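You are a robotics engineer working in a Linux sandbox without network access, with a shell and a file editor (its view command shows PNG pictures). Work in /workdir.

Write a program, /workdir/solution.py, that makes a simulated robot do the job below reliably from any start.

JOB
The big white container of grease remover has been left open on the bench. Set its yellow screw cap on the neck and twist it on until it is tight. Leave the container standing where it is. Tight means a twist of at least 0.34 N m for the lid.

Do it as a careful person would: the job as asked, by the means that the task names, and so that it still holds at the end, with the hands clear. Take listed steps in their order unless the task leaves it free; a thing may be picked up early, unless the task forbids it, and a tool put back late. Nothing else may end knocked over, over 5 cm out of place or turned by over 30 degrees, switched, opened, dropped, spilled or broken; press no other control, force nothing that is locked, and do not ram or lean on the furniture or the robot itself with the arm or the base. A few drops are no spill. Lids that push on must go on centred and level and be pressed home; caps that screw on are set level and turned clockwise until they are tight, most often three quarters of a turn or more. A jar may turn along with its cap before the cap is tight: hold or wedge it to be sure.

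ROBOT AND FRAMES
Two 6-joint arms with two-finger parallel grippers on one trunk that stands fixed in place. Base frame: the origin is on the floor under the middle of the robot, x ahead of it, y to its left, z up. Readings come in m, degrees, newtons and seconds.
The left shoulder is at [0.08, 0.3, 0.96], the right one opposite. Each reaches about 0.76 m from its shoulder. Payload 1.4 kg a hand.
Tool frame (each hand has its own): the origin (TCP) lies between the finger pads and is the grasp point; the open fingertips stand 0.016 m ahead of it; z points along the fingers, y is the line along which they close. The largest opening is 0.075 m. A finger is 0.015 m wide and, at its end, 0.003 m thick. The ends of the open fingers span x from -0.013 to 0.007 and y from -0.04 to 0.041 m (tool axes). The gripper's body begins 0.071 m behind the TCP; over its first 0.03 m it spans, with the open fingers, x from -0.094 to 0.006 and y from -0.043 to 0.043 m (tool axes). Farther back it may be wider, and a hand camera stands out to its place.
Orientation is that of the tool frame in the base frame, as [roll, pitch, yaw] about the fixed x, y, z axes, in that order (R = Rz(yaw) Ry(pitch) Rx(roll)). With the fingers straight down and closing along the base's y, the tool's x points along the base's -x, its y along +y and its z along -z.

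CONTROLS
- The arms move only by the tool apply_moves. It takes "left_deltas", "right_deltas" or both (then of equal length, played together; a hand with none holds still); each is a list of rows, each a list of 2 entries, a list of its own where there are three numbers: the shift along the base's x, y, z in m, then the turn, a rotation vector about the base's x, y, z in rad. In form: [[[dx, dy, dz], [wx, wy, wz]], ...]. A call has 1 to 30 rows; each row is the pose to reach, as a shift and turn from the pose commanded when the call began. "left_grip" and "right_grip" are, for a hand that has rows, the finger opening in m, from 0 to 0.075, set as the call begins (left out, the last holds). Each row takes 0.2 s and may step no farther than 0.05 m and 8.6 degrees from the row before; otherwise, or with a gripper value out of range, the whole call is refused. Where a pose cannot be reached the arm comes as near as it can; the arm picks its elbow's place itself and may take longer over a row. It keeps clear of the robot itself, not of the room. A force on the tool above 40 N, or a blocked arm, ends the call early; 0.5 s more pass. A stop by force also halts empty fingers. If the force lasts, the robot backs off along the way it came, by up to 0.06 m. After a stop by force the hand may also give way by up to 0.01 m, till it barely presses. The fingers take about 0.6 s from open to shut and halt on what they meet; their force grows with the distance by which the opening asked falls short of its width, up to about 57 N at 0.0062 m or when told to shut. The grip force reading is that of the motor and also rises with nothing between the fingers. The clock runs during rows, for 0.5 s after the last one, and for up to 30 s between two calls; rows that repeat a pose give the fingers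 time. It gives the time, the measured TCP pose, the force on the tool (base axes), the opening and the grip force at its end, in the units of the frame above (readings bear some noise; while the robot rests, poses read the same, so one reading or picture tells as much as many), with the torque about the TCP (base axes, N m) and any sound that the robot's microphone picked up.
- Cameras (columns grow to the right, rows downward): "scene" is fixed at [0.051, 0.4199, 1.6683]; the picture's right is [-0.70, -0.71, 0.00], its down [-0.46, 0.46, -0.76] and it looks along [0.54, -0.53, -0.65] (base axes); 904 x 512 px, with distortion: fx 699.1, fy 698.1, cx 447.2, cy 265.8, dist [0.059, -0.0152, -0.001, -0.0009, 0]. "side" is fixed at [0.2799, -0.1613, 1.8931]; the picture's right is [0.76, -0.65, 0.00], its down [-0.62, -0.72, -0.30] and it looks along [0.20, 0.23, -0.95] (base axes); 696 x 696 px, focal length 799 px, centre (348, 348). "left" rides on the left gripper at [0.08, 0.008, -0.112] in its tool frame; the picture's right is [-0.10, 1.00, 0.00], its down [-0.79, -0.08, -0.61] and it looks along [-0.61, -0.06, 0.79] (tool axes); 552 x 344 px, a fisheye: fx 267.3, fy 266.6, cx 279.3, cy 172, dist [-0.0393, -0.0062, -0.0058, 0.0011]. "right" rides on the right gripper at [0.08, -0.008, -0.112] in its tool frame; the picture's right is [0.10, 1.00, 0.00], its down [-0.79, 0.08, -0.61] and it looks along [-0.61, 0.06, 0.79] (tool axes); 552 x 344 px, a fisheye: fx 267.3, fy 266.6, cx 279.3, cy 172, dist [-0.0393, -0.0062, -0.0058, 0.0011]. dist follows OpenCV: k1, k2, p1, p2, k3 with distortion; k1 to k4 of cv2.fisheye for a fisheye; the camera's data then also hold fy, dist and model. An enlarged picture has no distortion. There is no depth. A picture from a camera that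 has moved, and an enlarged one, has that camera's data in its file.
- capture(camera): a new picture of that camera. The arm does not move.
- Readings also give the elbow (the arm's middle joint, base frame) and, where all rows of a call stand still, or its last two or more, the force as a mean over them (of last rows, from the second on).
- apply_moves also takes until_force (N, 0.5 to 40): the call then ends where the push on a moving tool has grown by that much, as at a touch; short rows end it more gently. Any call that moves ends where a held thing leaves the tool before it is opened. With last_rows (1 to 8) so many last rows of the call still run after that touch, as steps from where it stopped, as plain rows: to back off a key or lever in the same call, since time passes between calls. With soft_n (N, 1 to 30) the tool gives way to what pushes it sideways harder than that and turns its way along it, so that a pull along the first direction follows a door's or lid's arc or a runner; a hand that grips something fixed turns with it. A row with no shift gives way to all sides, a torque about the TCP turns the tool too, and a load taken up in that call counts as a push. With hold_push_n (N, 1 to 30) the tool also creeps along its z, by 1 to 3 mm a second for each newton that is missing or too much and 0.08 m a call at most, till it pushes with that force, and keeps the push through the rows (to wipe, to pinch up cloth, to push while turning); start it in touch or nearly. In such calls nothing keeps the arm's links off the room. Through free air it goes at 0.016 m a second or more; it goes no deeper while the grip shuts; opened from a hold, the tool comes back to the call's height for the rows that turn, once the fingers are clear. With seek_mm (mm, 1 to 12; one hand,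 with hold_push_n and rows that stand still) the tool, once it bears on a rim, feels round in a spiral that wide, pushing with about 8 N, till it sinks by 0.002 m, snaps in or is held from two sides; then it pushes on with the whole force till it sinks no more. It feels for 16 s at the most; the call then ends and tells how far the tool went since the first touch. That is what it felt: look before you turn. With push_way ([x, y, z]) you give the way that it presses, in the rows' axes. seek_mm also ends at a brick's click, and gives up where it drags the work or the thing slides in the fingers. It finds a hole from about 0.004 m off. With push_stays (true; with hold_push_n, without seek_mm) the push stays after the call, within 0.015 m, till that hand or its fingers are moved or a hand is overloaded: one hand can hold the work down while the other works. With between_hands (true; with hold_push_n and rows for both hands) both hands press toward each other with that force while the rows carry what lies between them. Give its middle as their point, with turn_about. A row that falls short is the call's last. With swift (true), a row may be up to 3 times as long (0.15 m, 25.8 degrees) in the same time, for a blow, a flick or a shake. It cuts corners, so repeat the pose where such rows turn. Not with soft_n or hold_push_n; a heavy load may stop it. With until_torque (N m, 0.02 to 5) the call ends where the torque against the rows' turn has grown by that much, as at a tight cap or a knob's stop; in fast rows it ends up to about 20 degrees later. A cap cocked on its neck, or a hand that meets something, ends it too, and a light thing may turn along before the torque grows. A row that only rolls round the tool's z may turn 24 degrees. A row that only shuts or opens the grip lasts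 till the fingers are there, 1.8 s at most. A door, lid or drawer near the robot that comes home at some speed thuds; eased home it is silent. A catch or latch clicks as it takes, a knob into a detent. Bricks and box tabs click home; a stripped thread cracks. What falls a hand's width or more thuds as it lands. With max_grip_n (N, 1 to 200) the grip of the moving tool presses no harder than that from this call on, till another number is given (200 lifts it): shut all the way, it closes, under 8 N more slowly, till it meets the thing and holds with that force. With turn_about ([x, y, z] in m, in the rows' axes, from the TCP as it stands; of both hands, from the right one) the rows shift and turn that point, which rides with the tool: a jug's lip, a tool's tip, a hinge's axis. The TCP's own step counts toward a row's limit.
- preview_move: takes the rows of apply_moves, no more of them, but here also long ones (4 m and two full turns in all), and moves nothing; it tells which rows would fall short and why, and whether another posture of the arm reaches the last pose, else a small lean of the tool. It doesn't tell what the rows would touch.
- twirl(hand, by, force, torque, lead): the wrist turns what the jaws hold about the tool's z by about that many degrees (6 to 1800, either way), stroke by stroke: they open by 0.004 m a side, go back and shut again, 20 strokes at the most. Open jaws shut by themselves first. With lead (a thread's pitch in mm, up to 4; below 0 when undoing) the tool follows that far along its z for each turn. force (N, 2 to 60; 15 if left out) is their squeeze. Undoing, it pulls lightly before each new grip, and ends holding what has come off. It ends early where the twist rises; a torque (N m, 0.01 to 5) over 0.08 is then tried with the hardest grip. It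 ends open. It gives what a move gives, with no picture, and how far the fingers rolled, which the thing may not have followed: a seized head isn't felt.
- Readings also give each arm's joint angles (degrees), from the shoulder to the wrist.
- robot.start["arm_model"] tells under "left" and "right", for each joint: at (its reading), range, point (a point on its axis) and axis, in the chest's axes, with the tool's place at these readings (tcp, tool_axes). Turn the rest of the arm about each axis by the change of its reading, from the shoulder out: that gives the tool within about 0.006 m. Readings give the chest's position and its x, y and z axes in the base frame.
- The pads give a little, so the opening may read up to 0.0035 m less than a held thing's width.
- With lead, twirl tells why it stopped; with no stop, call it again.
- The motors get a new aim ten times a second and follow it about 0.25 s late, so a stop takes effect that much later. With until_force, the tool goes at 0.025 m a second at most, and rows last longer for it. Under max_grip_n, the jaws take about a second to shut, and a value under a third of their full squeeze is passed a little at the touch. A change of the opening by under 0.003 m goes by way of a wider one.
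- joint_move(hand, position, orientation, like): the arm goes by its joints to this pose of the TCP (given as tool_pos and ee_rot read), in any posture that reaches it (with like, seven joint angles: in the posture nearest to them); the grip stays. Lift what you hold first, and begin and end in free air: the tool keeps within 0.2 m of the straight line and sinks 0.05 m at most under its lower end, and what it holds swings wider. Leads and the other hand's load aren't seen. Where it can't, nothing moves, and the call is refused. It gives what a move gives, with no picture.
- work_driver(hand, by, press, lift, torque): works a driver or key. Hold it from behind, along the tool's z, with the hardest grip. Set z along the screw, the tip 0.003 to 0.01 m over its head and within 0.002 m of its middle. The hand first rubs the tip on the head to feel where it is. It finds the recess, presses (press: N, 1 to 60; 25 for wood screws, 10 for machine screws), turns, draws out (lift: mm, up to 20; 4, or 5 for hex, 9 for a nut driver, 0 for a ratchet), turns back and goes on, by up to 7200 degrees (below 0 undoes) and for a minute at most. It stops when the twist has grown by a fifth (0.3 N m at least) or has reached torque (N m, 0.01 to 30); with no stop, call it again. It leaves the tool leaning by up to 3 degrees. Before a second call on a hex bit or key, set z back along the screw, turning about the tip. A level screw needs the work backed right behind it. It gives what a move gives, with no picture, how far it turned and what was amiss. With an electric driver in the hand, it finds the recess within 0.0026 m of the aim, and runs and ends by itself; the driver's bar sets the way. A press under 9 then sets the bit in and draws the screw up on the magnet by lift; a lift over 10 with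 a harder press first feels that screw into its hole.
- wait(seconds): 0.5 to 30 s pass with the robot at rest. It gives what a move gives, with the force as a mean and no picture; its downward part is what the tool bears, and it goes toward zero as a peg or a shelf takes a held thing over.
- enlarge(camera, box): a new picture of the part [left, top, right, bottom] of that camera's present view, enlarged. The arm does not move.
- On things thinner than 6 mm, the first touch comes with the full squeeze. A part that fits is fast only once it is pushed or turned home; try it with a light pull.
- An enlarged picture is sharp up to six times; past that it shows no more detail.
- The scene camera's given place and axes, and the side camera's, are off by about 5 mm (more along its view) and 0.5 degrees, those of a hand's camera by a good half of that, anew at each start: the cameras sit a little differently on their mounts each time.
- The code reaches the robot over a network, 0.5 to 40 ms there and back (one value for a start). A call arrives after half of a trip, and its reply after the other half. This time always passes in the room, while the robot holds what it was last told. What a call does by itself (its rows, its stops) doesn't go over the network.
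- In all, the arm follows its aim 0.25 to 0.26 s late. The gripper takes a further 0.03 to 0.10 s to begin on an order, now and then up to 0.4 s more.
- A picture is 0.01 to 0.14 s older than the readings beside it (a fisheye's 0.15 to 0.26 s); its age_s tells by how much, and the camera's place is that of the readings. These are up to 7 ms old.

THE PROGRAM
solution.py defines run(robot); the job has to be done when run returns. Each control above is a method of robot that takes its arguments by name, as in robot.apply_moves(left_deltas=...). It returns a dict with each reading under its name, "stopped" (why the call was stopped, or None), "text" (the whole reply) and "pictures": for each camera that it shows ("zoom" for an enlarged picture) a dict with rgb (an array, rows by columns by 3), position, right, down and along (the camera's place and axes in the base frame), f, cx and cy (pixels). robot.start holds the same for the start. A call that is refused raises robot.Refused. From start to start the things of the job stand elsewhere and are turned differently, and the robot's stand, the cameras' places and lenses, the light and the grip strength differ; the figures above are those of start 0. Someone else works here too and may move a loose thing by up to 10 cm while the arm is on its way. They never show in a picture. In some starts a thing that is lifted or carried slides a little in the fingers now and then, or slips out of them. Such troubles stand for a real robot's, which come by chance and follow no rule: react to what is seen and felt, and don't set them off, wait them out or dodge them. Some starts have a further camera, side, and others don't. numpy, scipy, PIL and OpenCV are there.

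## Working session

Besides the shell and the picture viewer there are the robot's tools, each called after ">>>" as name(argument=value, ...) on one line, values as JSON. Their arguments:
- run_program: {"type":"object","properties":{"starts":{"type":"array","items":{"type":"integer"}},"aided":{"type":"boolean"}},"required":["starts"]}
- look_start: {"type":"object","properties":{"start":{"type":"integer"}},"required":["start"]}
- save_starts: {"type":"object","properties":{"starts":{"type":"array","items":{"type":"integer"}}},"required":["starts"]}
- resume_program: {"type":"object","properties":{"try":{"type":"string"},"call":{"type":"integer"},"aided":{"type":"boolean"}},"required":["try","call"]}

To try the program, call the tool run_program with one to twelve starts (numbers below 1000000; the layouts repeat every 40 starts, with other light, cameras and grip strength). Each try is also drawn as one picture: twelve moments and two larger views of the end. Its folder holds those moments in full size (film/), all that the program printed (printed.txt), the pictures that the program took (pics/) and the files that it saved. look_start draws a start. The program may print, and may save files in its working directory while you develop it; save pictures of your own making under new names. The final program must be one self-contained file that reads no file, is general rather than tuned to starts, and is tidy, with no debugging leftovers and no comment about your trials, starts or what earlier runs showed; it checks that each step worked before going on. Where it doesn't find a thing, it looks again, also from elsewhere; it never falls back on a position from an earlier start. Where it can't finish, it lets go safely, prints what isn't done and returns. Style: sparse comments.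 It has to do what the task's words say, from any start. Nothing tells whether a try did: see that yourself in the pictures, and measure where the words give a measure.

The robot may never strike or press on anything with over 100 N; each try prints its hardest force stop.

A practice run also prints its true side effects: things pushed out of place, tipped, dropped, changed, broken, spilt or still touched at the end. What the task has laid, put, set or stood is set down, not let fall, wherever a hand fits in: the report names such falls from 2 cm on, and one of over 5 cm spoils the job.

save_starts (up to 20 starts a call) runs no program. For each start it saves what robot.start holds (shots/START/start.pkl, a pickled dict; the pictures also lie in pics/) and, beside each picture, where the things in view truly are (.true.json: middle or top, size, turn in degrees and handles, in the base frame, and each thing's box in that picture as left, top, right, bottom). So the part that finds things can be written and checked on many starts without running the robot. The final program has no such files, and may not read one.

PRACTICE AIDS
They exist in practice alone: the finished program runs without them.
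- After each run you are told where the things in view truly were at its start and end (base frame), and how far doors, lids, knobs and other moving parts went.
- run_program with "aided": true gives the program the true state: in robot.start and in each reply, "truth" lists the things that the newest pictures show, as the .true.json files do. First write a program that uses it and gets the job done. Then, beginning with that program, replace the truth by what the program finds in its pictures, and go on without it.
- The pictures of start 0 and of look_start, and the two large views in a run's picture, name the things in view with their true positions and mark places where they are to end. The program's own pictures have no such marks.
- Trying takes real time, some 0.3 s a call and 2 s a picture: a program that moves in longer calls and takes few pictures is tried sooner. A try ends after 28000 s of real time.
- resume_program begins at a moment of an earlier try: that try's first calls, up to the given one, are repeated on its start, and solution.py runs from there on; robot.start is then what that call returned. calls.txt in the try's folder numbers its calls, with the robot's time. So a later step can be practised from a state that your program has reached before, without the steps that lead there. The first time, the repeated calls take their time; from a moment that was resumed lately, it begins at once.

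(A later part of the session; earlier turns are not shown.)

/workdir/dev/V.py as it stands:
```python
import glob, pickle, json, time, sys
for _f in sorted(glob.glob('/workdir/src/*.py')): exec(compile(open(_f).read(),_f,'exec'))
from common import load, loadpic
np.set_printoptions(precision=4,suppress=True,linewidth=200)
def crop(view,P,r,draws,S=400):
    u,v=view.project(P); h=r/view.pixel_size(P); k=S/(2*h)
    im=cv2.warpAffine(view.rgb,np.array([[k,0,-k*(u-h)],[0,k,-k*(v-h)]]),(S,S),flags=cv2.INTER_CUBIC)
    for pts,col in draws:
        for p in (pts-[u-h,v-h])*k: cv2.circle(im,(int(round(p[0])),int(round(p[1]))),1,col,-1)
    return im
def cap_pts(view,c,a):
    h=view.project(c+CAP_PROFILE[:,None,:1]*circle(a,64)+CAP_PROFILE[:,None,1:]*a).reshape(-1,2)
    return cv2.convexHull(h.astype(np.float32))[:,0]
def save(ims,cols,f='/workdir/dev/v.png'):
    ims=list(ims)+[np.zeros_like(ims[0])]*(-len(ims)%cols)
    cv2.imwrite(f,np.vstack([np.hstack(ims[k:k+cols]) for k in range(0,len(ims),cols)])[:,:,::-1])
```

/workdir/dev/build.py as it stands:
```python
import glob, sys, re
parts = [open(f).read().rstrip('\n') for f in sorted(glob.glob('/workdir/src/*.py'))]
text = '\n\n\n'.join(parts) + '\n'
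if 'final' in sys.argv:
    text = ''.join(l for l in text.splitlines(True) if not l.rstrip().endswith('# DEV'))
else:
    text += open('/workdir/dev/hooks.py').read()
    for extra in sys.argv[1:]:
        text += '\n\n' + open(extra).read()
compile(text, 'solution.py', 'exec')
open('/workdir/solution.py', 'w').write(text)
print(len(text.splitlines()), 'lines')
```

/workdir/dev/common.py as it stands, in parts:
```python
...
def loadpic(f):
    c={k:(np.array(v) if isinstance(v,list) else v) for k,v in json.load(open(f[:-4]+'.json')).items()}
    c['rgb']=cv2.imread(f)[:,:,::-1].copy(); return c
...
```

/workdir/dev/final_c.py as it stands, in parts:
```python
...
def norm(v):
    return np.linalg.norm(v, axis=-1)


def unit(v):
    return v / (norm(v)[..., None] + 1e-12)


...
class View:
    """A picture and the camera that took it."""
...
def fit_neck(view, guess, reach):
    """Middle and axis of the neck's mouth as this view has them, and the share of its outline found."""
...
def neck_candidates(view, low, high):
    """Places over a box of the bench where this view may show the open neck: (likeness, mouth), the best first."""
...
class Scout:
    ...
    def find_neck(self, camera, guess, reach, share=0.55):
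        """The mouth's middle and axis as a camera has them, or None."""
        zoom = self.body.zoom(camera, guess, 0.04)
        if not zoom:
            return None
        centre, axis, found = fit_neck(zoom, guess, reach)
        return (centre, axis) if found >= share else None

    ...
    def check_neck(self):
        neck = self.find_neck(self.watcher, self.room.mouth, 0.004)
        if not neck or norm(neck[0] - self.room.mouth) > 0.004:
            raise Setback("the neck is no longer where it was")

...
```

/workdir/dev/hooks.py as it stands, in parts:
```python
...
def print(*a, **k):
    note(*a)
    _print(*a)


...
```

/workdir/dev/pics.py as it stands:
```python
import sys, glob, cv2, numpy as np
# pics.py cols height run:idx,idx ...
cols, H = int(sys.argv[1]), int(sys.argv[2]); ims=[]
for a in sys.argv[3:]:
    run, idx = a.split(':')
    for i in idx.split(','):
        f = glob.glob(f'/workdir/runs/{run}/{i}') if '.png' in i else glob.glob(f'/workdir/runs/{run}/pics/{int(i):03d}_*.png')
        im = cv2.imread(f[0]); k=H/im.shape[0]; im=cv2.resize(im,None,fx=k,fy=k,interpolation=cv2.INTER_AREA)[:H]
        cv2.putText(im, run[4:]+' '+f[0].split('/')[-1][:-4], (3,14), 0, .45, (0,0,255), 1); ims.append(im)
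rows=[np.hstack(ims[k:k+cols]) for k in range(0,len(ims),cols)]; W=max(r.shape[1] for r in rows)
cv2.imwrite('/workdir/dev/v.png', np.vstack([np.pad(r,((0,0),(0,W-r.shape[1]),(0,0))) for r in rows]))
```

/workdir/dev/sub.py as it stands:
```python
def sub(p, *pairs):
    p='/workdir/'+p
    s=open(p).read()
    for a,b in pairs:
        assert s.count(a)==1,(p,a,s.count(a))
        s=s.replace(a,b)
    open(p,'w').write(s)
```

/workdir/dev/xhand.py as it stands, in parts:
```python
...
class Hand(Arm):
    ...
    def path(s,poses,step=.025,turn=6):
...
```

>>> run_program(starts=[246304,333905,735066,318067,325348,154349,158990,426551,434432,369393,370234,531195])

```text
start 246304: the program ran to its end; ended at 308 s after 255 calls; force stops 0; side effects: none; picture: runs/048_start246304/film.png
truly, at the start (base frame, m): grease remover container middle [0.586, 0.138, 0.941], turned -163.0 degrees; lid middle [0.58, 0.011, 0.811], turned -90.0 degrees; tool drawer middle [0.653, -0.08, 0.687], slid to 0.0 (shut 0.0, open 0.36)
truly, at the end (base frame, m): grease remover container middle [0.585, 0.137, 0.941], turned -169.0 degrees; lid middle [0.585, 0.137, 1.076], turned -45.0 degrees; tool drawer middle [0.653, -0.08, 0.687], slid to 0.0 (shut 0.0, open 0.36); air valve middle [0.842, -0.4, 0.86], turned to 0.0 degrees (shut 0.0, open 90.0); inspection pad middle [0.812, -0.1, 0.804], turned -87.0 degrees
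truly, parts that move: tool drawer slides from 0 (shut) to 360 (open) mm: 0 at the start, 0 to 0 on the way, 0 at the end; height gauge lever turns from 0 (shut) to 60 (open) degrees: -0 at the start, -0 to -0 on the way, -0 at the end; gauge platen slides from 0 (shut) to 55 (open) mm: -0 at the start, -0 to -0 on the way, -0 at the end; air valve turns from 0 (shut) to 90 (open) degrees: 0 at the start, 0 to 0 on the way, 0 at the end; height gauge zero button slides from 0 (shut) to 4 (open) mm: -0 at the start, -0 to -0 on the way, -0 at the end; gauge start button slides from 0 (shut) to 4 (open) mm: -0 at the start, -0 to -0 on the way, -0 at the end
Done: the cap is on the container, tightened to about 0.48 N m.

start 333905: the program ran to its end; ended at 289 s after 243 calls; force stops 0; side effects: none; picture: runs/048_start333905/film.png
truly, at the start (base frame, m): grease remover container middle [0.564, 0.216, 0.941], turned -77.0 degrees; tool drawer middle [0.653, -0.13, 0.687], slid to 0.0 (shut 0.0, open 0.36); lid middle [0.58, 0.028, 0.811], turned -90.0 degrees; inspection pad middle [0.812, -0.15, 0.804], turned -87.0 degrees
truly, at the end (base frame, m): grease remover container middle [0.563, 0.219, 0.941], turned -87.0 degrees; lid middle [0.563, 0.219, 1.076], turned 14.0 degrees; tool drawer middle [0.653, -0.13, 0.687], slid to 0.0 (shut 0.0, open 0.36); inspection pad middle [0.812, -0.15, 0.804], turned -87.0 degrees
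truly, parts that move: tool drawer slides from 0 (shut) to 360 (open) mm: 0 at the start, 0 to 0 on the way, 0 at the end; height gauge lever turns from 0 (shut) to 60 (open) degrees: -0 at the start, -0 to -0 on the way, -0 at the end; gauge platen slides from 0 (shut) to 55 (open) mm: -0 at the start, -0 to -0 on the way, -0 at the end; height gauge zero button slides from 0 (shut) to 4 (open) mm: -0 at the start, -0 to -0 on the way, -0 at the end
Done: the cap is on the container, tightened to about 0.48 N m.

start 735066: the program ran to its end; ended at 298 s after 253 calls; force stops 0; side effects: none; picture: runs/048_start735066/film.png
truly, at the start (base frame, m): grease remover container middle [0.677, 0.249, 0.941], turned -173.0 degrees; lid middle [0.63, 0.009, 0.811], turned -90.0 degrees; tool drawer middle [0.703, -0.13, 0.687], slid to 0.0 (shut 0.0, open 0.36)
truly, at the end (base frame, m): grease remover container middle [0.677, 0.248, 0.941], turned -178.0 degrees; lid middle [0.677, 0.248, 1.076], turned 25.0 degrees; tool drawer middle [0.703, -0.13, 0.687], slid to 0.0 (shut 0.0, open 0.36)
truly, parts that move: tool drawer slides from 0 (shut) to 360 (open) mm: 0 at the start, 0 to 0 on the way, 0 at the end; height gauge lever turns from 0 (shut) to 60 (open) degrees: -0 at the start, -0 to -0 on the way, -0 at the end; gauge platen slides from 0 (shut) to 55 (open) mm: -0 at the start, -0 to -0 on the way, -0 at the end; height gauge zero button slides from 0 (shut) to 4 (open) mm: -0 at the start, -0 to -0 on the way, -0 at the end
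Done: the cap is on the container, tightened to about 0.45 N m.

start 318067: the program ran to its end; ended at 326 s after 265 calls; force stops 0; side effects: none; picture: runs/048_start318067/film.png
truly, at the start (base frame, m): grease remover container middle [0.602, 0.263, 0.941], turned 93.0 degrees; tool drawer middle [0.653, -0.18, 0.687], slid to 0.0 (shut 0.0, open 0.36); lid middle [0.58, 0.004, 0.811], turned -90.0 degrees; inspection pad middle [0.812, -0.2, 0.804], turned -87.0 degrees
truly, at the end (base frame, m): grease remover container middle [0.601, 0.263, 0.941], turned 87.0 degrees; tool drawer middle [0.653, -0.18, 0.687], slid to 0.0 (shut 0.0, open 0.36); lid middle [0.601, 0.263, 1.076], turned 19.0 degrees; inspection pad middle [0.812, -0.2, 0.804], turned -87.0 degrees
truly, parts that move: tool drawer slides from 0 (shut) to 360 (open) mm: 0 at the start, 0 to 0 on the way, 0 at the end; height gauge lever turns from 0 (shut) to 60 (open) degrees: -0 at the start, -0 to -0 on the way, -0 at the end; gauge platen slides from 0 (shut) to 55 (open) mm: -0 at the start, -0 to -0 on the way, -0 at the end; height gauge zero button slides from 0 (shut) to 4 (open) mm: -0 at the start, -0 to -0 on the way, -0 at the end; gauge start button slides from 0 (shut) to 4 (open) mm: -0 at the start, -0 to -0 on the way, -0 at the end; mastering button slides from 0 (shut) to 4 (open) mm: -0 at the start, -0 to -0 on the way, -0 at the end; reset button slides from 0 (shut) to 4 (open) mm: -0 at the start, -0 to -0 on the way, -0 at the end; belt speed dial turns from 0 (shut) to 120 (open) degrees: 60 at the start, 60 to 60 on the way, 60 at the end
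Done: the cap is on the container, tightened to about 0.57 N m.

start 325348: the program ran to its end; ended at 303 s after 248 calls; force stops 0; side effects: none; picture: runs/048_start325348/film.png
truly, at the start (base frame, m): grease remover container middle [0.743, 0.077, 0.941], turned -175.0 degrees; lid middle [0.68, -0.075, 0.811], turned -90.0 degrees; tool drawer middle [0.753, -0.18, 0.687], slid to 0.0 (shut 0.0, open 0.36)
truly, at the end (base frame, m): grease remover container middle [0.744, 0.081, 0.941], turned 176.0 degrees; tool drawer middle [0.753, -0.18, 0.687], slid to 0.0 (shut 0.0, open 0.36)
truly, parts that move: tool drawer slides from 0 (shut) to 360 (open) mm: 0 at the start, 0 to 0 on the way, 0 at the end; height gauge lever turns from 0 (shut) to 60 (open) degrees: -0 at the start, -0 to -0 on the way, -0 at the end; gauge platen slides from 0 (shut) to 55 (open) mm: -0 at the start, -0 to -0 on the way, -0 at the end; height gauge zero button slides from 0 (shut) to 4 (open) mm: -0 at the start, -0 to -0 on the way, -0 at the end; air valve turns from 0 (shut) to 90 (open) degrees: 0 at the start, 0 to 0 on the way, 0 at the end
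Done: the cap is on the container, tightened to about 0.46 N m.

start 154349: the program ran to its end; ended at 301 s after 255 calls; force stops 0; side effects: none; picture: runs/048_start154349/film.png
truly, at the start (base frame, m): grease remover container middle [0.663, 0.078, 0.941], turned -168.0 degrees; lid middle [0.726, -0.14, 0.811], turned -90.0 degrees; tool drawer middle [0.753, -0.18, 0.687], slid to 0.0 (shut 0.0, open 0.36)
truly, at the end (base frame, m): grease remover container middle [0.661, 0.077, 0.941], turned -175.0 degrees; lid middle [0.661, 0.077, 1.076], turned 15.0 degrees; tool drawer middle [0.753, -0.18, 0.687], slid to 0.0 (shut 0.0, open 0.36)
truly, parts that move: tool drawer slides from 0 (shut) to 360 (open) mm: 0 at the start, 0 to 0 on the way, 0 at the end; height gauge lever turns from 0 (shut) to 60 (open) degrees: -0 at the start, -0 to -0 on the way, -0 at the end; gauge platen slides from 0 (shut) to 55 (open) mm: -0 at the start, -0 to -0 on the way, -0 at the end; gauge start button slides from 0 (shut) to 4 (open) mm: -0 at the start, -0 to -0 on the way, -0 at the end; mastering button slides from 0 (shut) to 4 (open) mm: -0 at the start, -0 to -0 on the way, -0 at the end; air valve turns from 0 (shut) to 90 (open) degrees: 0 at the start, 0 to 0 on the way, 0 at the end; reset button slides from 0 (shut) to 4 (open) mm: -0 at the start, -0 to -0 on the way, -0 at the end; belt speed dial turns from 0 (shut) to 120 (open) degrees: 60 at the start, 60 to 60 on the way, 60 at the end
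Done: the cap is on the container, tightened to about 0.49 N m.

start 158990: the program ran to its end; ended at 290 s after 245 calls; force stops 0; side effects: none; picture: runs/048_start158990/film.png
truly, at the start (base frame, m): grease remover container middle [0.623, 0.248, 0.941], turned 76.0 degrees; lid middle [0.63, 0.01, 0.811], turned -90.0 degrees; tool drawer middle [0.703, -0.18, 0.687], slid to 0.0 (shut 0.0, open 0.36)
truly, at the end (base frame, m): grease remover container middle [0.623, 0.248, 0.941], turned 75.0 degrees; lid middle [0.623, 0.248, 1.076], turned 23.0 degrees; tool drawer middle [0.703, -0.18, 0.687], slid to 0.0 (shut 0.0, open 0.36)
truly, parts that move: tool drawer slides from 0 (shut) to 360 (open) mm: 0 at the start, 0 to 0 on the way, 0 at the end; height gauge lever turns from 0 (shut) to 60 (open) degrees: -0 at the start, -0 to -0 on the way, -0 at the end; gauge platen slides from 0 (shut) to 55 (open) mm: -0 at the start, -0 to -0 on the way, -0 at the end; height gauge zero button slides from 0 (shut) to 4 (open) mm: -0 at the start, -0 to -0 on the way, -0 at the end
Done: the cap is on the container, tightened to about 0.45 N m.

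start 426551: the program ran to its end; ended at 257 s after 221 calls; force stops 0; side effects: none; picture: runs/048_start426551/film.png
truly, at the start (base frame, m): grease remover container middle [0.671, 0.123, 0.941], turned -167.0 degrees; lid middle [0.535, -0.09, 0.811], turned -90.0 degrees; tool drawer middle [0.653, -0.13, 0.687], slid to 0.0 (shut 0.0, open 0.36); inspection pad middle [0.812, -0.15, 0.804], turned -87.0 degrees
truly, at the end (base frame, m): grease remover container middle [0.673, 0.124, 0.941], turned -170.0 degrees; tool drawer middle [0.653, -0.13, 0.687], slid to 0.0 (shut 0.0, open 0.36); lid middle [0.673, 0.124, 1.076], turned 13.0 degrees; inspection pad middle [0.812, -0.15, 0.804], turned -87.0 degrees
truly, parts that move: tool drawer slides from 0 (shut) to 360 (open) mm: 0 at the start, 0 to 0 on the way, 0 at the end; height gauge lever turns from 0 (shut) to 60 (open) degrees: -0 at the start, -0 to -0 on the way, -0 at the end; gauge platen slides from 0 (shut) to 55 (open) mm: -0 at the start, -0 to -0 on the way, -0 at the end; height gauge zero button slides from 0 (shut) to 4 (open) mm: -0 at the start, -0 to -0 on the way, -0 at the end
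Done: the cap is on the container, tightened to about 0.47 N m.

start 434432: the program ran to its end; ended at 305 s after 254 calls; force stops 0; side effects: none; picture: runs/048_start434432/film.png
truly, at the start (base frame, m): grease remover container middle [0.709, 0.103, 0.941], turned 170.0 degrees; lid middle [0.63, -0.083, 0.811], turned -90.0 degrees; tool drawer middle [0.703, -0.08, 0.687], slid to 0.0 (shut 0.0, open 0.36)
truly, at the end (base frame, m): grease remover container middle [0.706, 0.101, 0.941], turned 162.0 degrees; lid middle [0.706, 0.101, 1.076], turned -8.0 degrees; tool drawer middle [0.703, -0.08, 0.687], slid to 0.0 (shut 0.0, open 0.36)
truly, parts that move: tool drawer slides from 0 (shut) to 360 (open) mm: 0 at the start, 0 to 0 on the way, 0 at the end; height gauge lever turns from 0 (shut) to 60 (open) degrees: -0 at the start, -0 to -0 on the way, -0 at the end; air valve turns from 0 (shut) to 90 (open) degrees: 0 at the start, 0 to 0 on the way, 0 at the end; gauge platen slides from 0 (shut) to 55 (open) mm: -0 at the start, -0 to -0 on the way, -0 at the end; mastering button slides from 0 (shut) to 4 (open) mm: -0 at the start, -0 to -0 on the way, -0 at the end; gauge start button slides from 0 (shut) to 4 (open) mm: -0 at the start, -0 to -0 on the way, -0 at the end; reset button slides from 0 (shut) to 4 (open) mm: -0 at the start, -0 to -0 on the way, -0 at the end; height gauge zero button slides from 0 (shut) to 4 (open) mm: -0 at the start, -0 to -0 on the way, -0 at the end
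Done: the cap is on the container, tightened to about 0.52 N m.

start 369393: the program ran to its end; ended at 302 s after 255 calls; force stops 0; side effects: none; picture: runs/048_start369393/film.png
truly, at the start (base frame, m): grease remover container middle [0.639, 0.065, 0.941], turned -84.0 degrees; lid middle [0.683, -0.14, 0.811], turned -90.0 degrees; tool drawer middle [0.703, -0.18, 0.687], slid to 0.0 (shut 0.0, open 0.36)
truly, at the end (base frame, m): grease remover container middle [0.637, 0.064, 0.941], turned -89.0 degrees; tool drawer middle [0.703, -0.18, 0.687], slid to 0.0 (shut 0.0, open 0.36); lid middle [0.637, 0.064, 1.076], turned 9.0 degrees
truly, parts that move: tool drawer slides from 0 (shut) to 360 (open) mm: 0 at the start, 0 to 0 on the way, 0 at the end; height gauge lever turns from 0 (shut) to 60 (open) degrees: -0 at the start, -0 to -0 on the way, -0 at the end; gauge platen slides from 0 (shut) to 55 (open) mm: -0 at the start, -0 to -0 on the way, -0 at the end; air valve turns from 0 (shut) to 90 (open) degrees: 0 at the start, 0 to 0 on the way, 0 at the end; gauge start button slides from 0 (shut) to 4 (open) mm: -0 at the start, -0 to -0 on the way, -0 at the end; mastering button slides from 0 (shut) to 4 (open) mm: -0 at the start, -0 to -0 on the way, -0 at the end; height gauge zero button slides from 0 (shut) to 4 (open) mm: -0 at the start, -0 to -0 on the way, -0 at the end; reset button slides from 0 (shut) to 4 (open) mm: -0 at the start, -0 to -0 on the way, -0 at the end
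Done: the cap is on the container, tightened to about 0.55 N m.

start 370234: the program ran to its end; ended at 276 s after 238 calls; force stops 0; side effects: none; picture: runs/048_start370234/film.png
truly, at the start (base frame, m): grease remover container middle [0.654, 0.1, 0.941], turned -96.0 degrees; lid middle [0.68, -0.091, 0.811], turned -90.0 degrees; tool drawer middle [0.753, -0.18, 0.687], slid to 0.0 (shut 0.0, open 0.36)
truly, at the end (base frame, m): grease remover container middle [0.655, 0.101, 0.941], turned -98.0 degrees; lid middle [0.655, 0.101, 1.076], turned 18.0 degrees; tool drawer middle [0.753, -0.18, 0.687], slid to 0.0 (shut 0.0, open 0.36)
truly, parts that move: tool drawer slides from 0 (shut) to 360 (open) mm: 0 at the start, 0 to 0 on the way, 0 at the end; height gauge lever turns from 0 (shut) to 60 (open) degrees: -0 at the start, -0 to -0 on the way, -0 at the end; gauge platen slides from 0 (shut) to 55 (open) mm: -0 at the start, -0 to -0 on the way, -0 at the end; height gauge zero button slides from 0 (shut) to 4 (open) mm: -0 at the start, -0 to -0 on the way, -0 at the end
Done: the cap is on the container, tightened to about 0.49 N m.

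start 531195: the program ran to its end; ended at 385 s after 312 calls; force stops 0; side effects: none; picture: runs/048_start531195/film.png
truly, at the start (base frame, m): grease remover container middle [0.709, 0.068, 0.941], turned 159.0 degrees; lid middle [0.63, -0.176, 0.811], turned -90.0 degrees; tool drawer middle [0.703, -0.18, 0.687], slid to 0.0 (shut 0.0, open 0.36)
truly, at the end (base frame, m): grease remover container middle [0.707, 0.067, 0.941], turned 156.0 degrees; tool drawer middle [0.703, -0.18, 0.687], slid to 0.0 (shut 0.0, open 0.36); lid middle [0.707, 0.067, 1.076], turned 2.0 degrees
truly, parts that move: tool drawer slides from 0 (shut) to 360 (open) mm: 0 at the start, 0 to 0 on the way, 0 at the end; height gauge lever turns from 0 (shut) to 60 (open) degrees: -0 at the start, -0 to -0 on the way, -0 at the end; gauge platen slides from 0 (shut) to 55 (open) mm: -0 at the start, -0 to -0 on the way, -0 at the end; air valve turns from 0 (shut) to 90 (open) degrees: 0 at the start, 0 to 0 on the way, 0 at the end; mastering button slides from 0 (shut) to 4 (open) mm: -0 at the start, -0 to -0 on the way, -0 at the end; gauge start button slides from 0 (shut) to 4 (open) mm: -0 at the start, -0 to -0 on the way, -0 at the end; reset button slides from 0 (shut) to 4 (open) mm: -0 at the start, -0 to -0 on the way, -0 at the end; height gauge zero button slides from 0 (shut) to 4 (open) mm: -0 at the start, -0 to -0 on the way, -0 at the end
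Setback: the neck is no longer where it was.
Done: the cap is on the container, tightened to about 0.46 N m.
```

```bash
cd /workdir && ls runs/048_start325348/pics | grep png | tail -5; ls runs/048_start531195/pics | grep png | head -50 | tr '\n' ' '; python - <<'E'
import glob,cv2,numpy as np
d='runs/048_start325348/'
ims=[cv2.imread(f) for f in (sorted(glob.glob(d+'pics/*_side.png'))[-1],sorted(glob.glob(d+'pics/*_scene.png'))[-1],sorted(glob.glob(d+'pics/*_zoom.png'))[-1])]
ims=[cv2.resize(i,None,fx=480/i.shape[0],fy=480/i.shape[0])[:480] for i in ims]
cv2.imwrite('dev/v.png',np.hstack(ims))
E
```

```text
248_zoom.png
251_left.png
252_zoom.png
281_side.png
282_scene.png
000_left.png 000_right.png 000_scene.png 000_side.png 001_side.png 002_scene.png 003_zoom.png 004_zoom.png 007_side.png 009_zoom.png 010_side.png 011_scene.png 012_right.png 013_zoom.png 016_right.png 017_zoom.png 025_right.png 026_zoom.png 027_side.png 028_zoom.png 032_right.png 033_zoom.png 040_side.png 041_scene.png 043_zoom.png 044_zoom.png 050_side.png 052_zoom.png 053_right.png 054_zoom.png 055_zoom.png 058_side.png 060_zoom.png 061_side.png 062_left.png 063_zoom.png 067_left.png 068_zoom.png 074_left.png 075_zoom.png 076_side.png 077_zoom.png 082_left.png 083_zoom.png 084_zoom.png 091_left.png 092_zoom.png 093_side.png 094_zoom.png 099_left.png 
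```

View /workdir/dev/v.png

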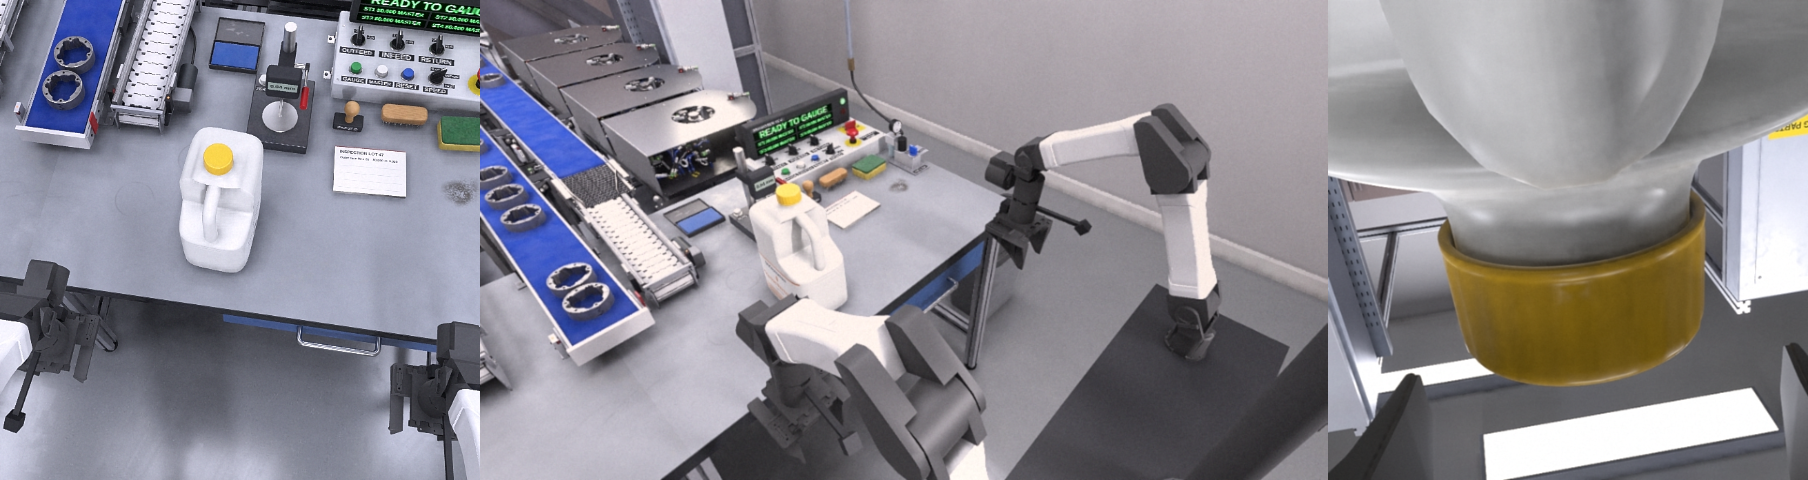

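View /workdir/runs/048_start531195/film.png

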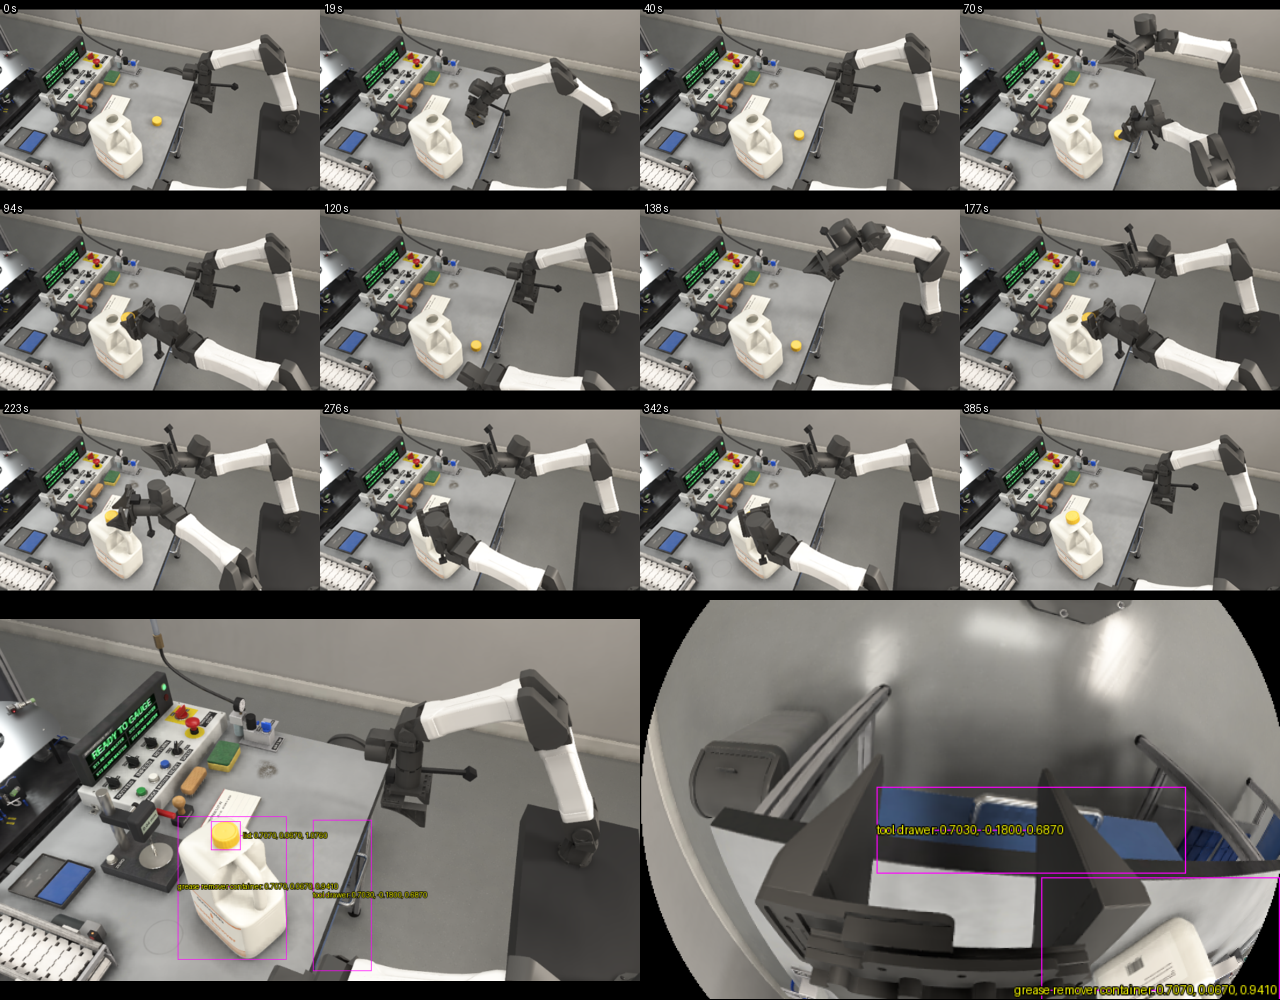

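```bash
cd /workdir && python dev/pics.py 4 330 048_start531195:53,54,55,84 && cd dev && python - <<'E'
from V import *
d='/workdir/runs/048_start531195/pics/'
h=View(loadpic(d+'053_right.png'),True)
g=neck_candidates(h,np.array([.63,-.01]),np.array([.79,.15]))[0][1]
for n in (54,55,84):
    v=View(loadpic(d+f'{n:03d}_zoom.png'),True)
    c,a,s=fit_neck(v,g,0.008 if n==54 else 0.004); print(n,v.pos,c,a,round(s,2),round(norm(c-v.pos),4))
    if n<84: g=c
E
```

```text
54 [ 0.6538 -0.219   1.2657] [0.7003 0.0686 1.1073] [-0.0399 -0.053   0.9978] 0.89 0.3316
55 [ 0.6538 -0.2189  1.2657] [0.7002 0.0681 1.1075] [-0.0382 -0.0512  0.998 ] 0.89 0.331
84 [ 0.6542 -0.2176  1.2661] [0.7003 0.0648 1.1093] [-0.0383 -0.0437  0.9983] 0.89 0.3263
```

View /workdir/dev/v.png

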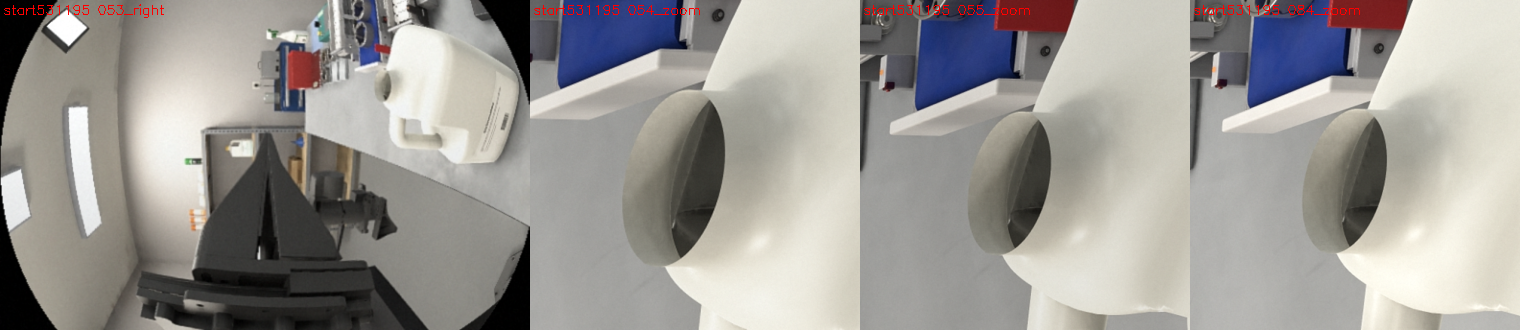

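```bash
cd /workdir && python - <<'E'
import sys; sys.path.insert(0,'dev')
from sub import sub
sub('src/75_scout.py',
('''        neck = self.find_neck(self.watcher, self.room.mouth, 0.004)
        if not neck or norm(neck[0] - self.room.mouth) > 0.004:
''','''        mouth = self.room.mouth
        neck, sight = self.find_neck(self.watcher, mouth, 0.004), unit(mouth - self.body.latest[self.watcher].pos)
        if not neck or norm(np.cross(neck[0] - mouth, sight)) > 0.0035 or norm(neck[0] - mouth) > 0.01:
'''))
E
python dev/build.py final; cp solution.py dev/final_d.py; diff dev/final_c.py solution.py; python -c "
import random; random.seed(11)
print([40*random.randrange(3800,24900)+k for k in range(40)])"
```

```text
1624 lines
1238,1239c1238,1240
<         neck = self.find_neck(self.watcher, self.room.mouth, 0.004)
<         if not neck or norm(neck[0] - self.room.mouth) > 0.004:
---
>         mouth = self.room.mouth
>         neck, sight = self.find_neck(self.watcher, mouth, 0.004), unit(mouth - self.body.latest[self.watcher].pos)
>         if not neck or norm(np.cross(neck[0] - mouth, sight)) > 0.0035 or norm(neck[0] - mouth) > 0.01:
[744920, 885681, 762322, 744203, 817604, 921885, 400886, 394007, 822968, 775569, 977570, 956731, 396012, 275373, 737334, 549655, 337856, 270857, 858058, 983579, 206900, 932461, 671262, 745743, 958824, 358425, 968746, 171667, 844548, 234789, 230070, 198751, 401312, 469113, 937954, 191435, 760116, 579677, 729438, 926599]
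```

>>> run_program(starts=[563116,412717,858798,420439,700435,611220,455625,377423,288804,199218,944428,833316])

```text
start 563116: the program ran to its end; ended at 292 s after 250 calls; force stops 0; side effects: none; picture: runs/049_start563116/film.png
truly, at the start (base frame, m): grease remover container middle [0.688, 0.312, 0.941], turned -39.0 degrees; lid middle [0.63, 0.08, 0.811], turned -90.0 degrees; tool drawer middle [0.703, -0.13, 0.687], slid to 0.0 (shut 0.0, open 0.36)
truly, at the end (base frame, m): grease remover container middle [0.684, 0.307, 0.941], turned -58.0 degrees; lid middle [0.684, 0.307, 1.076], turned 8.0 degrees; tool drawer middle [0.703, -0.13, 0.687], slid to 0.0 (shut 0.0, open 0.36)
truly, parts that move: tool drawer slides from 0 (shut) to 360 (open) mm: 0 at the start, 0 to 0 on the way, 0 at the end; height gauge lever turns from 0 (shut) to 60 (open) degrees: -0 at the start, -0 to -0 on the way, -0 at the end; gauge platen slides from 0 (shut) to 55 (open) mm: -0 at the start, -0 to -0 on the way, -0 at the end; height gauge zero button slides from 0 (shut) to 4 (open) mm: -0 at the start, -0 to -0 on the way, -0 at the end; air valve turns from 0 (shut) to 90 (open) degrees: 0 at the start, 0 to 0 on the way, 0 at the end
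Done: the cap is on the container, tightened to about 0.44 N m.

start 412717: the program ran to its end; ended at 314 s after 258 calls; force stops 0; side effects: none; picture: runs/049_start412717/film.png
truly, at the start (base frame, m): grease remover container middle [0.658, 0.223, 0.941], turned 61.0 degrees; lid middle [0.63, 0.034, 0.811], turned -90.0 degrees; tool drawer middle [0.703, -0.08, 0.687], slid to 0.0 (shut 0.0, open 0.36)
truly, at the end (base frame, m): grease remover container middle [0.657, 0.221, 0.941], turned 54.0 degrees; lid middle [0.657, 0.221, 1.076], turned 25.0 degrees; tool drawer middle [0.703, -0.08, 0.687], slid to 0.0 (shut 0.0, open 0.36)
truly, parts that move: tool drawer slides from 0 (shut) to 360 (open) mm: 0 at the start, 0 to 0 on the way, 0 at the end; height gauge lever turns from 0 (shut) to 60 (open) degrees: -0 at the start, -0 to -0 on the way, -0 at the end; gauge platen slides from 0 (shut) to 55 (open) mm: -0 at the start, -0 to -0 on the way, -0 at the end; height gauge zero button slides from 0 (shut) to 4 (open) mm: -0 at the start, -0 to -0 on the way, -0 at the end; air valve turns from 0 (shut) to 90 (open) degrees: 0 at the start, 0 to 0 on the way, 0 at the end
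Done: the cap is on the container, tightened to about 0.52 N m.

start 858798: the program ran to its end; ended at 301 s after 265 calls; force stops 0; side effects: none; picture: runs/049_start858798/film.png
truly, at the start (base frame, m): grease remover container middle [0.741, 0.153, 0.941], turned 124.0 degrees; lid middle [0.63, -0.093, 0.811], turned -90.0 degrees; tool drawer middle [0.703, -0.08, 0.687], slid to 0.0 (shut 0.0, open 0.36)
truly, at the end (base frame, m): grease remover container middle [0.741, 0.152, 0.941], turned 117.0 degrees; tool drawer middle [0.703, -0.08, 0.687], slid to 0.0 (shut 0.0, open 0.36); lid middle [0.741, 0.152, 1.076], turned -2.0 degrees
truly, parts that move: tool drawer slides from 0 (shut) to 360 (open) mm: 0 at the start, 0 to 0 on the way, 0 at the end; height gauge lever turns from 0 (shut) to 60 (open) degrees: -0 at the start, -0 to -0 on the way, -0 at the end; air valve turns from 0 (shut) to 90 (open) degrees: 0 at the start, 0 to 0 on the way, 0 at the end; gauge platen slides from 0 (shut) to 55 (open) mm: -0 at the start, -0 to -0 on the way, -0 at the end; mastering button slides from 0 (shut) to 4 (open) mm: -0 at the start, -0 to -0 on the way, -0 at the end; gauge start button slides from 0 (shut) to 4 (open) mm: -0 at the start, -0 to -0 on the way, -0 at the end; reset button slides from 0 (shut) to 4 (open) mm: -0 at the start, -0 to -0 on the way, -0 at the end; height gauge zero button slides from 0 (shut) to 4 (open) mm: -0 at the start, -0 to -0 on the way, -0 at the end
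Done: the cap is on the container, tightened to about 0.46 N m.

start 420439: the program ran to its end; ended at 294 s after 243 calls; force stops 0; side effects: none; picture: runs/049_start420439/film.png
truly, at the start (base frame, m): grease remover container middle [0.613, 0.09, 0.941], turned 101.0 degrees; lid middle [0.646, -0.14, 0.811], turned -90.0 degrees; tool drawer middle [0.653, -0.18, 0.687], slid to 0.0 (shut 0.0, open 0.36); inspection pad middle [0.812, -0.2, 0.804], turned -87.0 degrees
truly, at the end (base frame, m): grease remover container middle [0.613, 0.09, 0.941], turned 97.0 degrees; tool drawer middle [0.653, -0.18, 0.687], slid to 0.0 (shut 0.0, open 0.36); lid middle [0.613, 0.09, 1.076], turned 19.0 degrees; inspection pad middle [0.812, -0.2, 0.804], turned -87.0 degrees
truly, parts that move: tool drawer slides from 0 (shut) to 360 (open) mm: 0 at the start, 0 to 0 on the way, 0 at the end; height gauge lever turns from 0 (shut) to 60 (open) degrees: -0 at the start, -0 to -0 on the way, -0 at the end; gauge platen slides from 0 (shut) to 55 (open) mm: -0 at the start, -0 to -0 on the way, -0 at the end; air valve turns from 0 (shut) to 90 (open) degrees: 0 at the start, 0 to 0 on the way, 0 at the end; gauge start button slides from 0 (shut) to 4 (open) mm: -0 at the start, -0 to -0 on the way, -0 at the end; mastering button slides from 0 (shut) to 4 (open) mm: -0 at the start, -0 to -0 on the way, -0 at the end; height gauge zero button slides from 0 (shut) to 4 (open) mm: -0 at the start, -0 to -0 on the way, -0 at the end; reset button slides from 0 (shut) to 4 (open) mm: -0 at the start, -0 to -0 on the way, -0 at the end
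Done: the cap is on the container, tightened to about 0.49 N m.

start 700435: the program ran to its end; ended at 284 s after 246 calls; force stops 0; side effects: none; picture: runs/049_start700435/film.png
truly, at the start (base frame, m): grease remover container middle [0.709, 0.068, 0.941], turned 159.0 degrees; lid middle [0.63, -0.176, 0.811], turned -90.0 degrees; tool drawer middle [0.703, -0.18, 0.687], slid to 0.0 (shut 0.0, open 0.36)
truly, at the end (base frame, m): grease remover container middle [0.705, 0.067, 0.941], turned 144.0 degrees; tool drawer middle [0.703, -0.18, 0.687], slid to 0.0 (shut 0.0, open 0.36); lid middle [0.705, 0.067, 1.076], turned -13.0 degrees
truly, parts that move: tool drawer slides from 0 (shut) to 360 (open) mm: 0 at the start, 0 to 0 on the way, 0 at the end; height gauge lever turns from 0 (shut) to 60 (open) degrees: -0 at the start, -0 to -0 on the way, -0 at the end; gauge platen slides from 0 (shut) to 55 (open) mm: -0 at the start, -0 to -0 on the way, -0 at the end; air valve turns from 0 (shut) to 90 (open) degrees: 0 at the start, 0 to 0 on the way, 0 at the end; mastering button slides from 0 (shut) to 4 (open) mm: -0 at the start, -0 to -0 on the way, -0 at the end; gauge start button slides from 0 (shut) to 4 (open) mm: -0 at the start, -0 to -0 on the way, -0 at the end; reset button slides from 0 (shut) to 4 (open) mm: -0 at the start, -0 to -0 on the way, -0 at the end; height gauge zero button slides from 0 (shut) to 4 (open) mm: -0 at the start, -0 to -0 on the way, -0 at the end
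Done: the cap is on the container, tightened to about 0.45 N m.

start 611220: the program ran to its end; ended at 304 s after 256 calls; force stops 0; side effects: none; picture: runs/049_start611220/film.png
truly, at the start (base frame, m): grease remover container middle [0.718, 0.082, 0.941], turned 74.0 degrees; lid middle [0.727, -0.14, 0.811], turned -90.0 degrees; tool drawer middle [0.703, -0.18, 0.687], slid to 0.0 (shut 0.0, open 0.36)
truly, at the end (base frame, m): grease remover container middle [0.723, 0.084, 0.941], turned 66.0 degrees; tool drawer middle [0.703, -0.18, 0.687], slid to 0.0 (shut 0.0, open 0.36); lid middle [0.723, 0.084, 1.076], turned 7.0 degrees
truly, parts that move: tool drawer slides from 0 (shut) to 360 (open) mm: 0 at the start, 0 to 0 on the way, 0 at the end; height gauge lever turns from 0 (shut) to 60 (open) degrees: -0 at the start, -0 to -0 on the way, -0 at the end; gauge platen slides from 0 (shut) to 55 (open) mm: -0 at the start, -0 to -0 on the way, -0 at the end; air valve turns from 0 (shut) to 90 (open) degrees: 0 at the start, 0 to 0 on the way, 0 at the end; gauge start button slides from 0 (shut) to 4 (open) mm: -0 at the start, -0 to -0 on the way, -0 at the end; mastering button slides from 0 (shut) to 4 (open) mm: -0 at the start, -0 to -0 on the way, -0 at the end; height gauge zero button slides from 0 (shut) to 4 (open) mm: -0 at the start, -0 to -0 on the way, -0 at the end; reset button slides from 0 (shut) to 4 (open) mm: -0 at the start, -0 to -0 on the way, -0 at the end
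Done: the cap is on the container, tightened to about 0.51 N m.

start 455625: the program ran to its end; ended at 272 s after 237 calls; force stops 0; side effects: none; picture: runs/049_start455625/film.png
truly, at the start (base frame, m): grease remover container middle [0.564, 0.216, 0.941], turned -77.0 degrees; tool drawer middle [0.653, -0.13, 0.687], slid to 0.0 (shut 0.0, open 0.36); lid middle [0.58, 0.028, 0.811], turned -90.0 degrees; inspection pad middle [0.812, -0.15, 0.804], turned -87.0 degrees
truly, at the end (base frame, m): grease remover container middle [0.564, 0.216, 0.941], turned -77.0 degrees; lid middle [0.564, 0.216, 1.076], turned 34.0 degrees; tool drawer middle [0.653, -0.13, 0.687], slid to 0.0 (shut 0.0, open 0.36); inspection pad middle [0.812, -0.15, 0.804], turned -87.0 degrees
truly, parts that move: tool drawer slides from 0 (shut) to 360 (open) mm: 0 at the start, 0 to 0 on the way, 0 at the end; height gauge lever turns from 0 (shut) to 60 (open) degrees: -0 at the start, -0 to -0 on the way, -0 at the end; gauge platen slides from 0 (shut) to 55 (open) mm: -0 at the start, -0 to -0 on the way, -0 at the end
Done: the cap is on the container, tightened to about 0.51 N m.

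start 377423: the program ran to its end; ended at 291 s after 251 calls; force stops 0; side effects: none; picture: runs/049_start377423/film.png
truly, at the start (base frame, m): grease remover container middle [0.722, 0.083, 0.941], turned -3.0 degrees; lid middle [0.728, -0.09, 0.811], turned -90.0 degrees; tool drawer middle [0.703, -0.13, 0.687], slid to 0.0 (shut 0.0, open 0.36)
truly, at the end (base frame, m): grease remover container middle [0.723, 0.084, 0.941], turned -8.0 degrees; tool drawer middle [0.703, -0.13, 0.687], slid to 0.0 (shut 0.0, open 0.36); lid middle [0.723, 0.084, 1.076], turned -4.0 degrees
truly, parts that move: tool drawer slides from 0 (shut) to 360 (open) mm: 0 at the start, 0 to 0 on the way, 0 at the end; height gauge lever turns from 0 (shut) to 60 (open) degrees: -0 at the start, -0 to -0 on the way, -0 at the end; gauge platen slides from 0 (shut) to 55 (open) mm: -0 at the start, -0 to -0 on the way, -0 at the end; air valve turns from 0 (shut) to 90 (open) degrees: 0 at the start, 0 to 0 on the way, 0 at the end; gauge start button slides from 0 (shut) to 4 (open) mm: -0 at the start, -0 to -0 on the way, -0 at the end; mastering button slides from 0 (shut) to 4 (open) mm: -0 at the start, -0 to -0 on the way, -0 at the end; reset button slides from 0 (shut) to 4 (open) mm: -0 at the start, -0 to -0 on the way, -0 at the end; height gauge zero button slides from 0 (shut) to 4 (open) mm: -0 at the start, -0 to -0 on the way, -0 at the end
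Done: the cap is on the container, tightened to about 0.48 N m.

start 288804: the program ran to its end; ended at 311 s after 253 calls; force stops 0; side effects: none; picture: runs/049_start288804/film.png
truly, at the start (base frame, m): grease remover container middle [0.744, 0.12, 0.941], turned 173.0 degrees; lid middle [0.667, -0.09, 0.811], turned -90.0 degrees; tool drawer middle [0.703, -0.13, 0.687], slid to 0.0 (shut 0.0, open 0.36)
truly, at the end (base frame, m): grease remover container middle [0.749, 0.126, 0.941], turned 164.0 degrees; tool drawer middle [0.703, -0.13, 0.687], slid to 0.0 (shut 0.0, open 0.36); lid middle [0.749, 0.126, 1.076], turned 3.0 degrees
truly, parts that move: tool drawer slides from 0 (shut) to 360 (open) mm: 0 at the start, 0 to 0 on the way, 0 at the end; height gauge lever turns from 0 (shut) to 60 (open) degrees: -0 at the start, -0 to -0 on the way, -0 at the end; gauge platen slides from 0 (shut) to 55 (open) mm: -0 at the start, -0 to -0 on the way, -0 at the end; gauge start button slides from 0 (shut) to 4 (open) mm: -0 at the start, -0 to -0 on the way, -0 at the end; mastering button slides from 0 (shut) to 4 (open) mm: -0 at the start, -0 to -0 on the way, -0 at the end; height gauge zero button slides from 0 (shut) to 4 (open) mm: -0 at the start, -0 to -0 on the way, -0 at the end; air valve turns from 0 (shut) to 90 (open) degrees: 0 at the start, 0 to 0 on the way, 0 at the end; reset button slides from 0 (shut) to 4 (open) mm: -0 at the start, -0 to -0 on the way, -0 at the end
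Done: the cap is on the container, tightened to about 0.44 N m.

start 199218: the program ran to its end; ended at 314 s after 269 calls; force stops 0; side effects: none; picture: runs/049_start199218/film.png
truly, at the start (base frame, m): grease remover container middle [0.751, 0.104, 0.941], turned -103.0 degrees; lid middle [0.665, -0.09, 0.811], turned -90.0 degrees; tool drawer middle [0.703, -0.13, 0.687], slid to 0.0 (shut 0.0, open 0.36)
truly, at the end (base frame, m): grease remover container middle [0.753, 0.107, 0.941], turned -112.0 degrees; tool drawer middle [0.703, -0.13, 0.687], slid to 0.0 (shut 0.0, open 0.36); lid middle [0.753, 0.107, 1.076], turned 3.0 degrees
truly, parts that move: tool drawer slides from 0 (shut) to 360 (open) mm: 0 at the start, 0 to 0 on the way, 0 at the end; height gauge lever turns from 0 (shut) to 60 (open) degrees: -0 at the start, -0 to -0 on the way, -0 at the end; gauge platen slides from 0 (shut) to 55 (open) mm: -0 at the start, -0 to -0 on the way, -0 at the end; gauge start button slides from 0 (shut) to 4 (open) mm: -0 at the start, -0 to -0 on the way, -0 at the end; height gauge zero button slides from 0 (shut) to 4 (open) mm: -0 at the start, -0 to -0 on the way, -0 at the end; mastering button slides from 0 (shut) to 4 (open) mm: -0 at the start, -0 to -0 on the way, -0 at the end; air valve turns from 0 (shut) to 90 (open) degrees: 0 at the start, 0 to 0 on the way, 0 at the end; reset button slides from 0 (shut) to 4 (open) mm: -0 at the start, -0 to -0 on the way, -0 at the end
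Done: the cap is on the container, tightened to about 0.49 N m.

start 944428: the program ran to its end; ended at 319 s after 281 calls; force stops 0; side effects: none; picture: runs/049_start944428/film.png
truly, at the start (base frame, m): grease remover container middle [0.743, 0.077, 0.941], turned -175.0 degrees; lid middle [0.68, -0.075, 0.811], turned -90.0 degrees; tool drawer middle [0.753, -0.18, 0.687], slid to 0.0 (shut 0.0, open 0.36)
truly, at the end (base frame, m): grease remover container middle [0.742, 0.077, 0.941], turned 170.0 degrees; tool drawer middle [0.753, -0.18, 0.687], slid to 0.0 (shut 0.0, open 0.36)
truly, parts that move: tool drawer slides from 0 (shut) to 360 (open) mm: 0 at the start, 0 to 0 on the way, 0 at the end; height gauge lever turns from 0 (shut) to 60 (open) degrees: -0 at the start, -0 to -0 on the way, -0 at the end; gauge platen slides from 0 (shut) to 55 (open) mm: -0 at the start, -0 to -0 on the way, -0 at the end; height gauge zero button slides from 0 (shut) to 4 (open) mm: -0 at the start, -0 to -0 on the way, -0 at the end
Done: the cap is on the container, tightened to about 0.47 N m.

start 833316: the program ran to its end; ended at 281 s after 241 calls; force stops 0; side effects: none; picture: runs/049_start833316/film.png
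truly, at the start (base frame, m): grease remover container middle [0.688, 0.312, 0.941], turned -39.0 degrees; lid middle [0.63, 0.08, 0.811], turned -90.0 degrees; tool drawer middle [0.703, -0.13, 0.687], slid to 0.0 (shut 0.0, open 0.36)
truly, at the end (base frame, m): grease remover container middle [0.688, 0.312, 0.941], turned -40.0 degrees; lid middle [0.688, 0.312, 1.076], turned 31.0 degrees; tool drawer middle [0.703, -0.13, 0.687], slid to 0.0 (shut 0.0, open 0.36)
truly, parts that move: tool drawer slides from 0 (shut) to 360 (open) mm: 0 at the start, 0 to 0 on the way, 0 at the end; height gauge lever turns from 0 (shut) to 60 (open) degrees: -0 at the start, -0 to -0 on the way, -0 at the end; gauge platen slides from 0 (shut) to 55 (open) mm: -0 at the start, -0 to -0 on the way, -0 at the end; height gauge zero button slides from 0 (shut) to 4 (open) mm: -0 at the start, -0 to -0 on the way, -0 at the end; air valve turns from 0 (shut) to 90 (open) degrees: 0 at the start, 0 to 0 on the way, 0 at the end
Done: the cap is on the container, tightened to about 0.48 N m.
```

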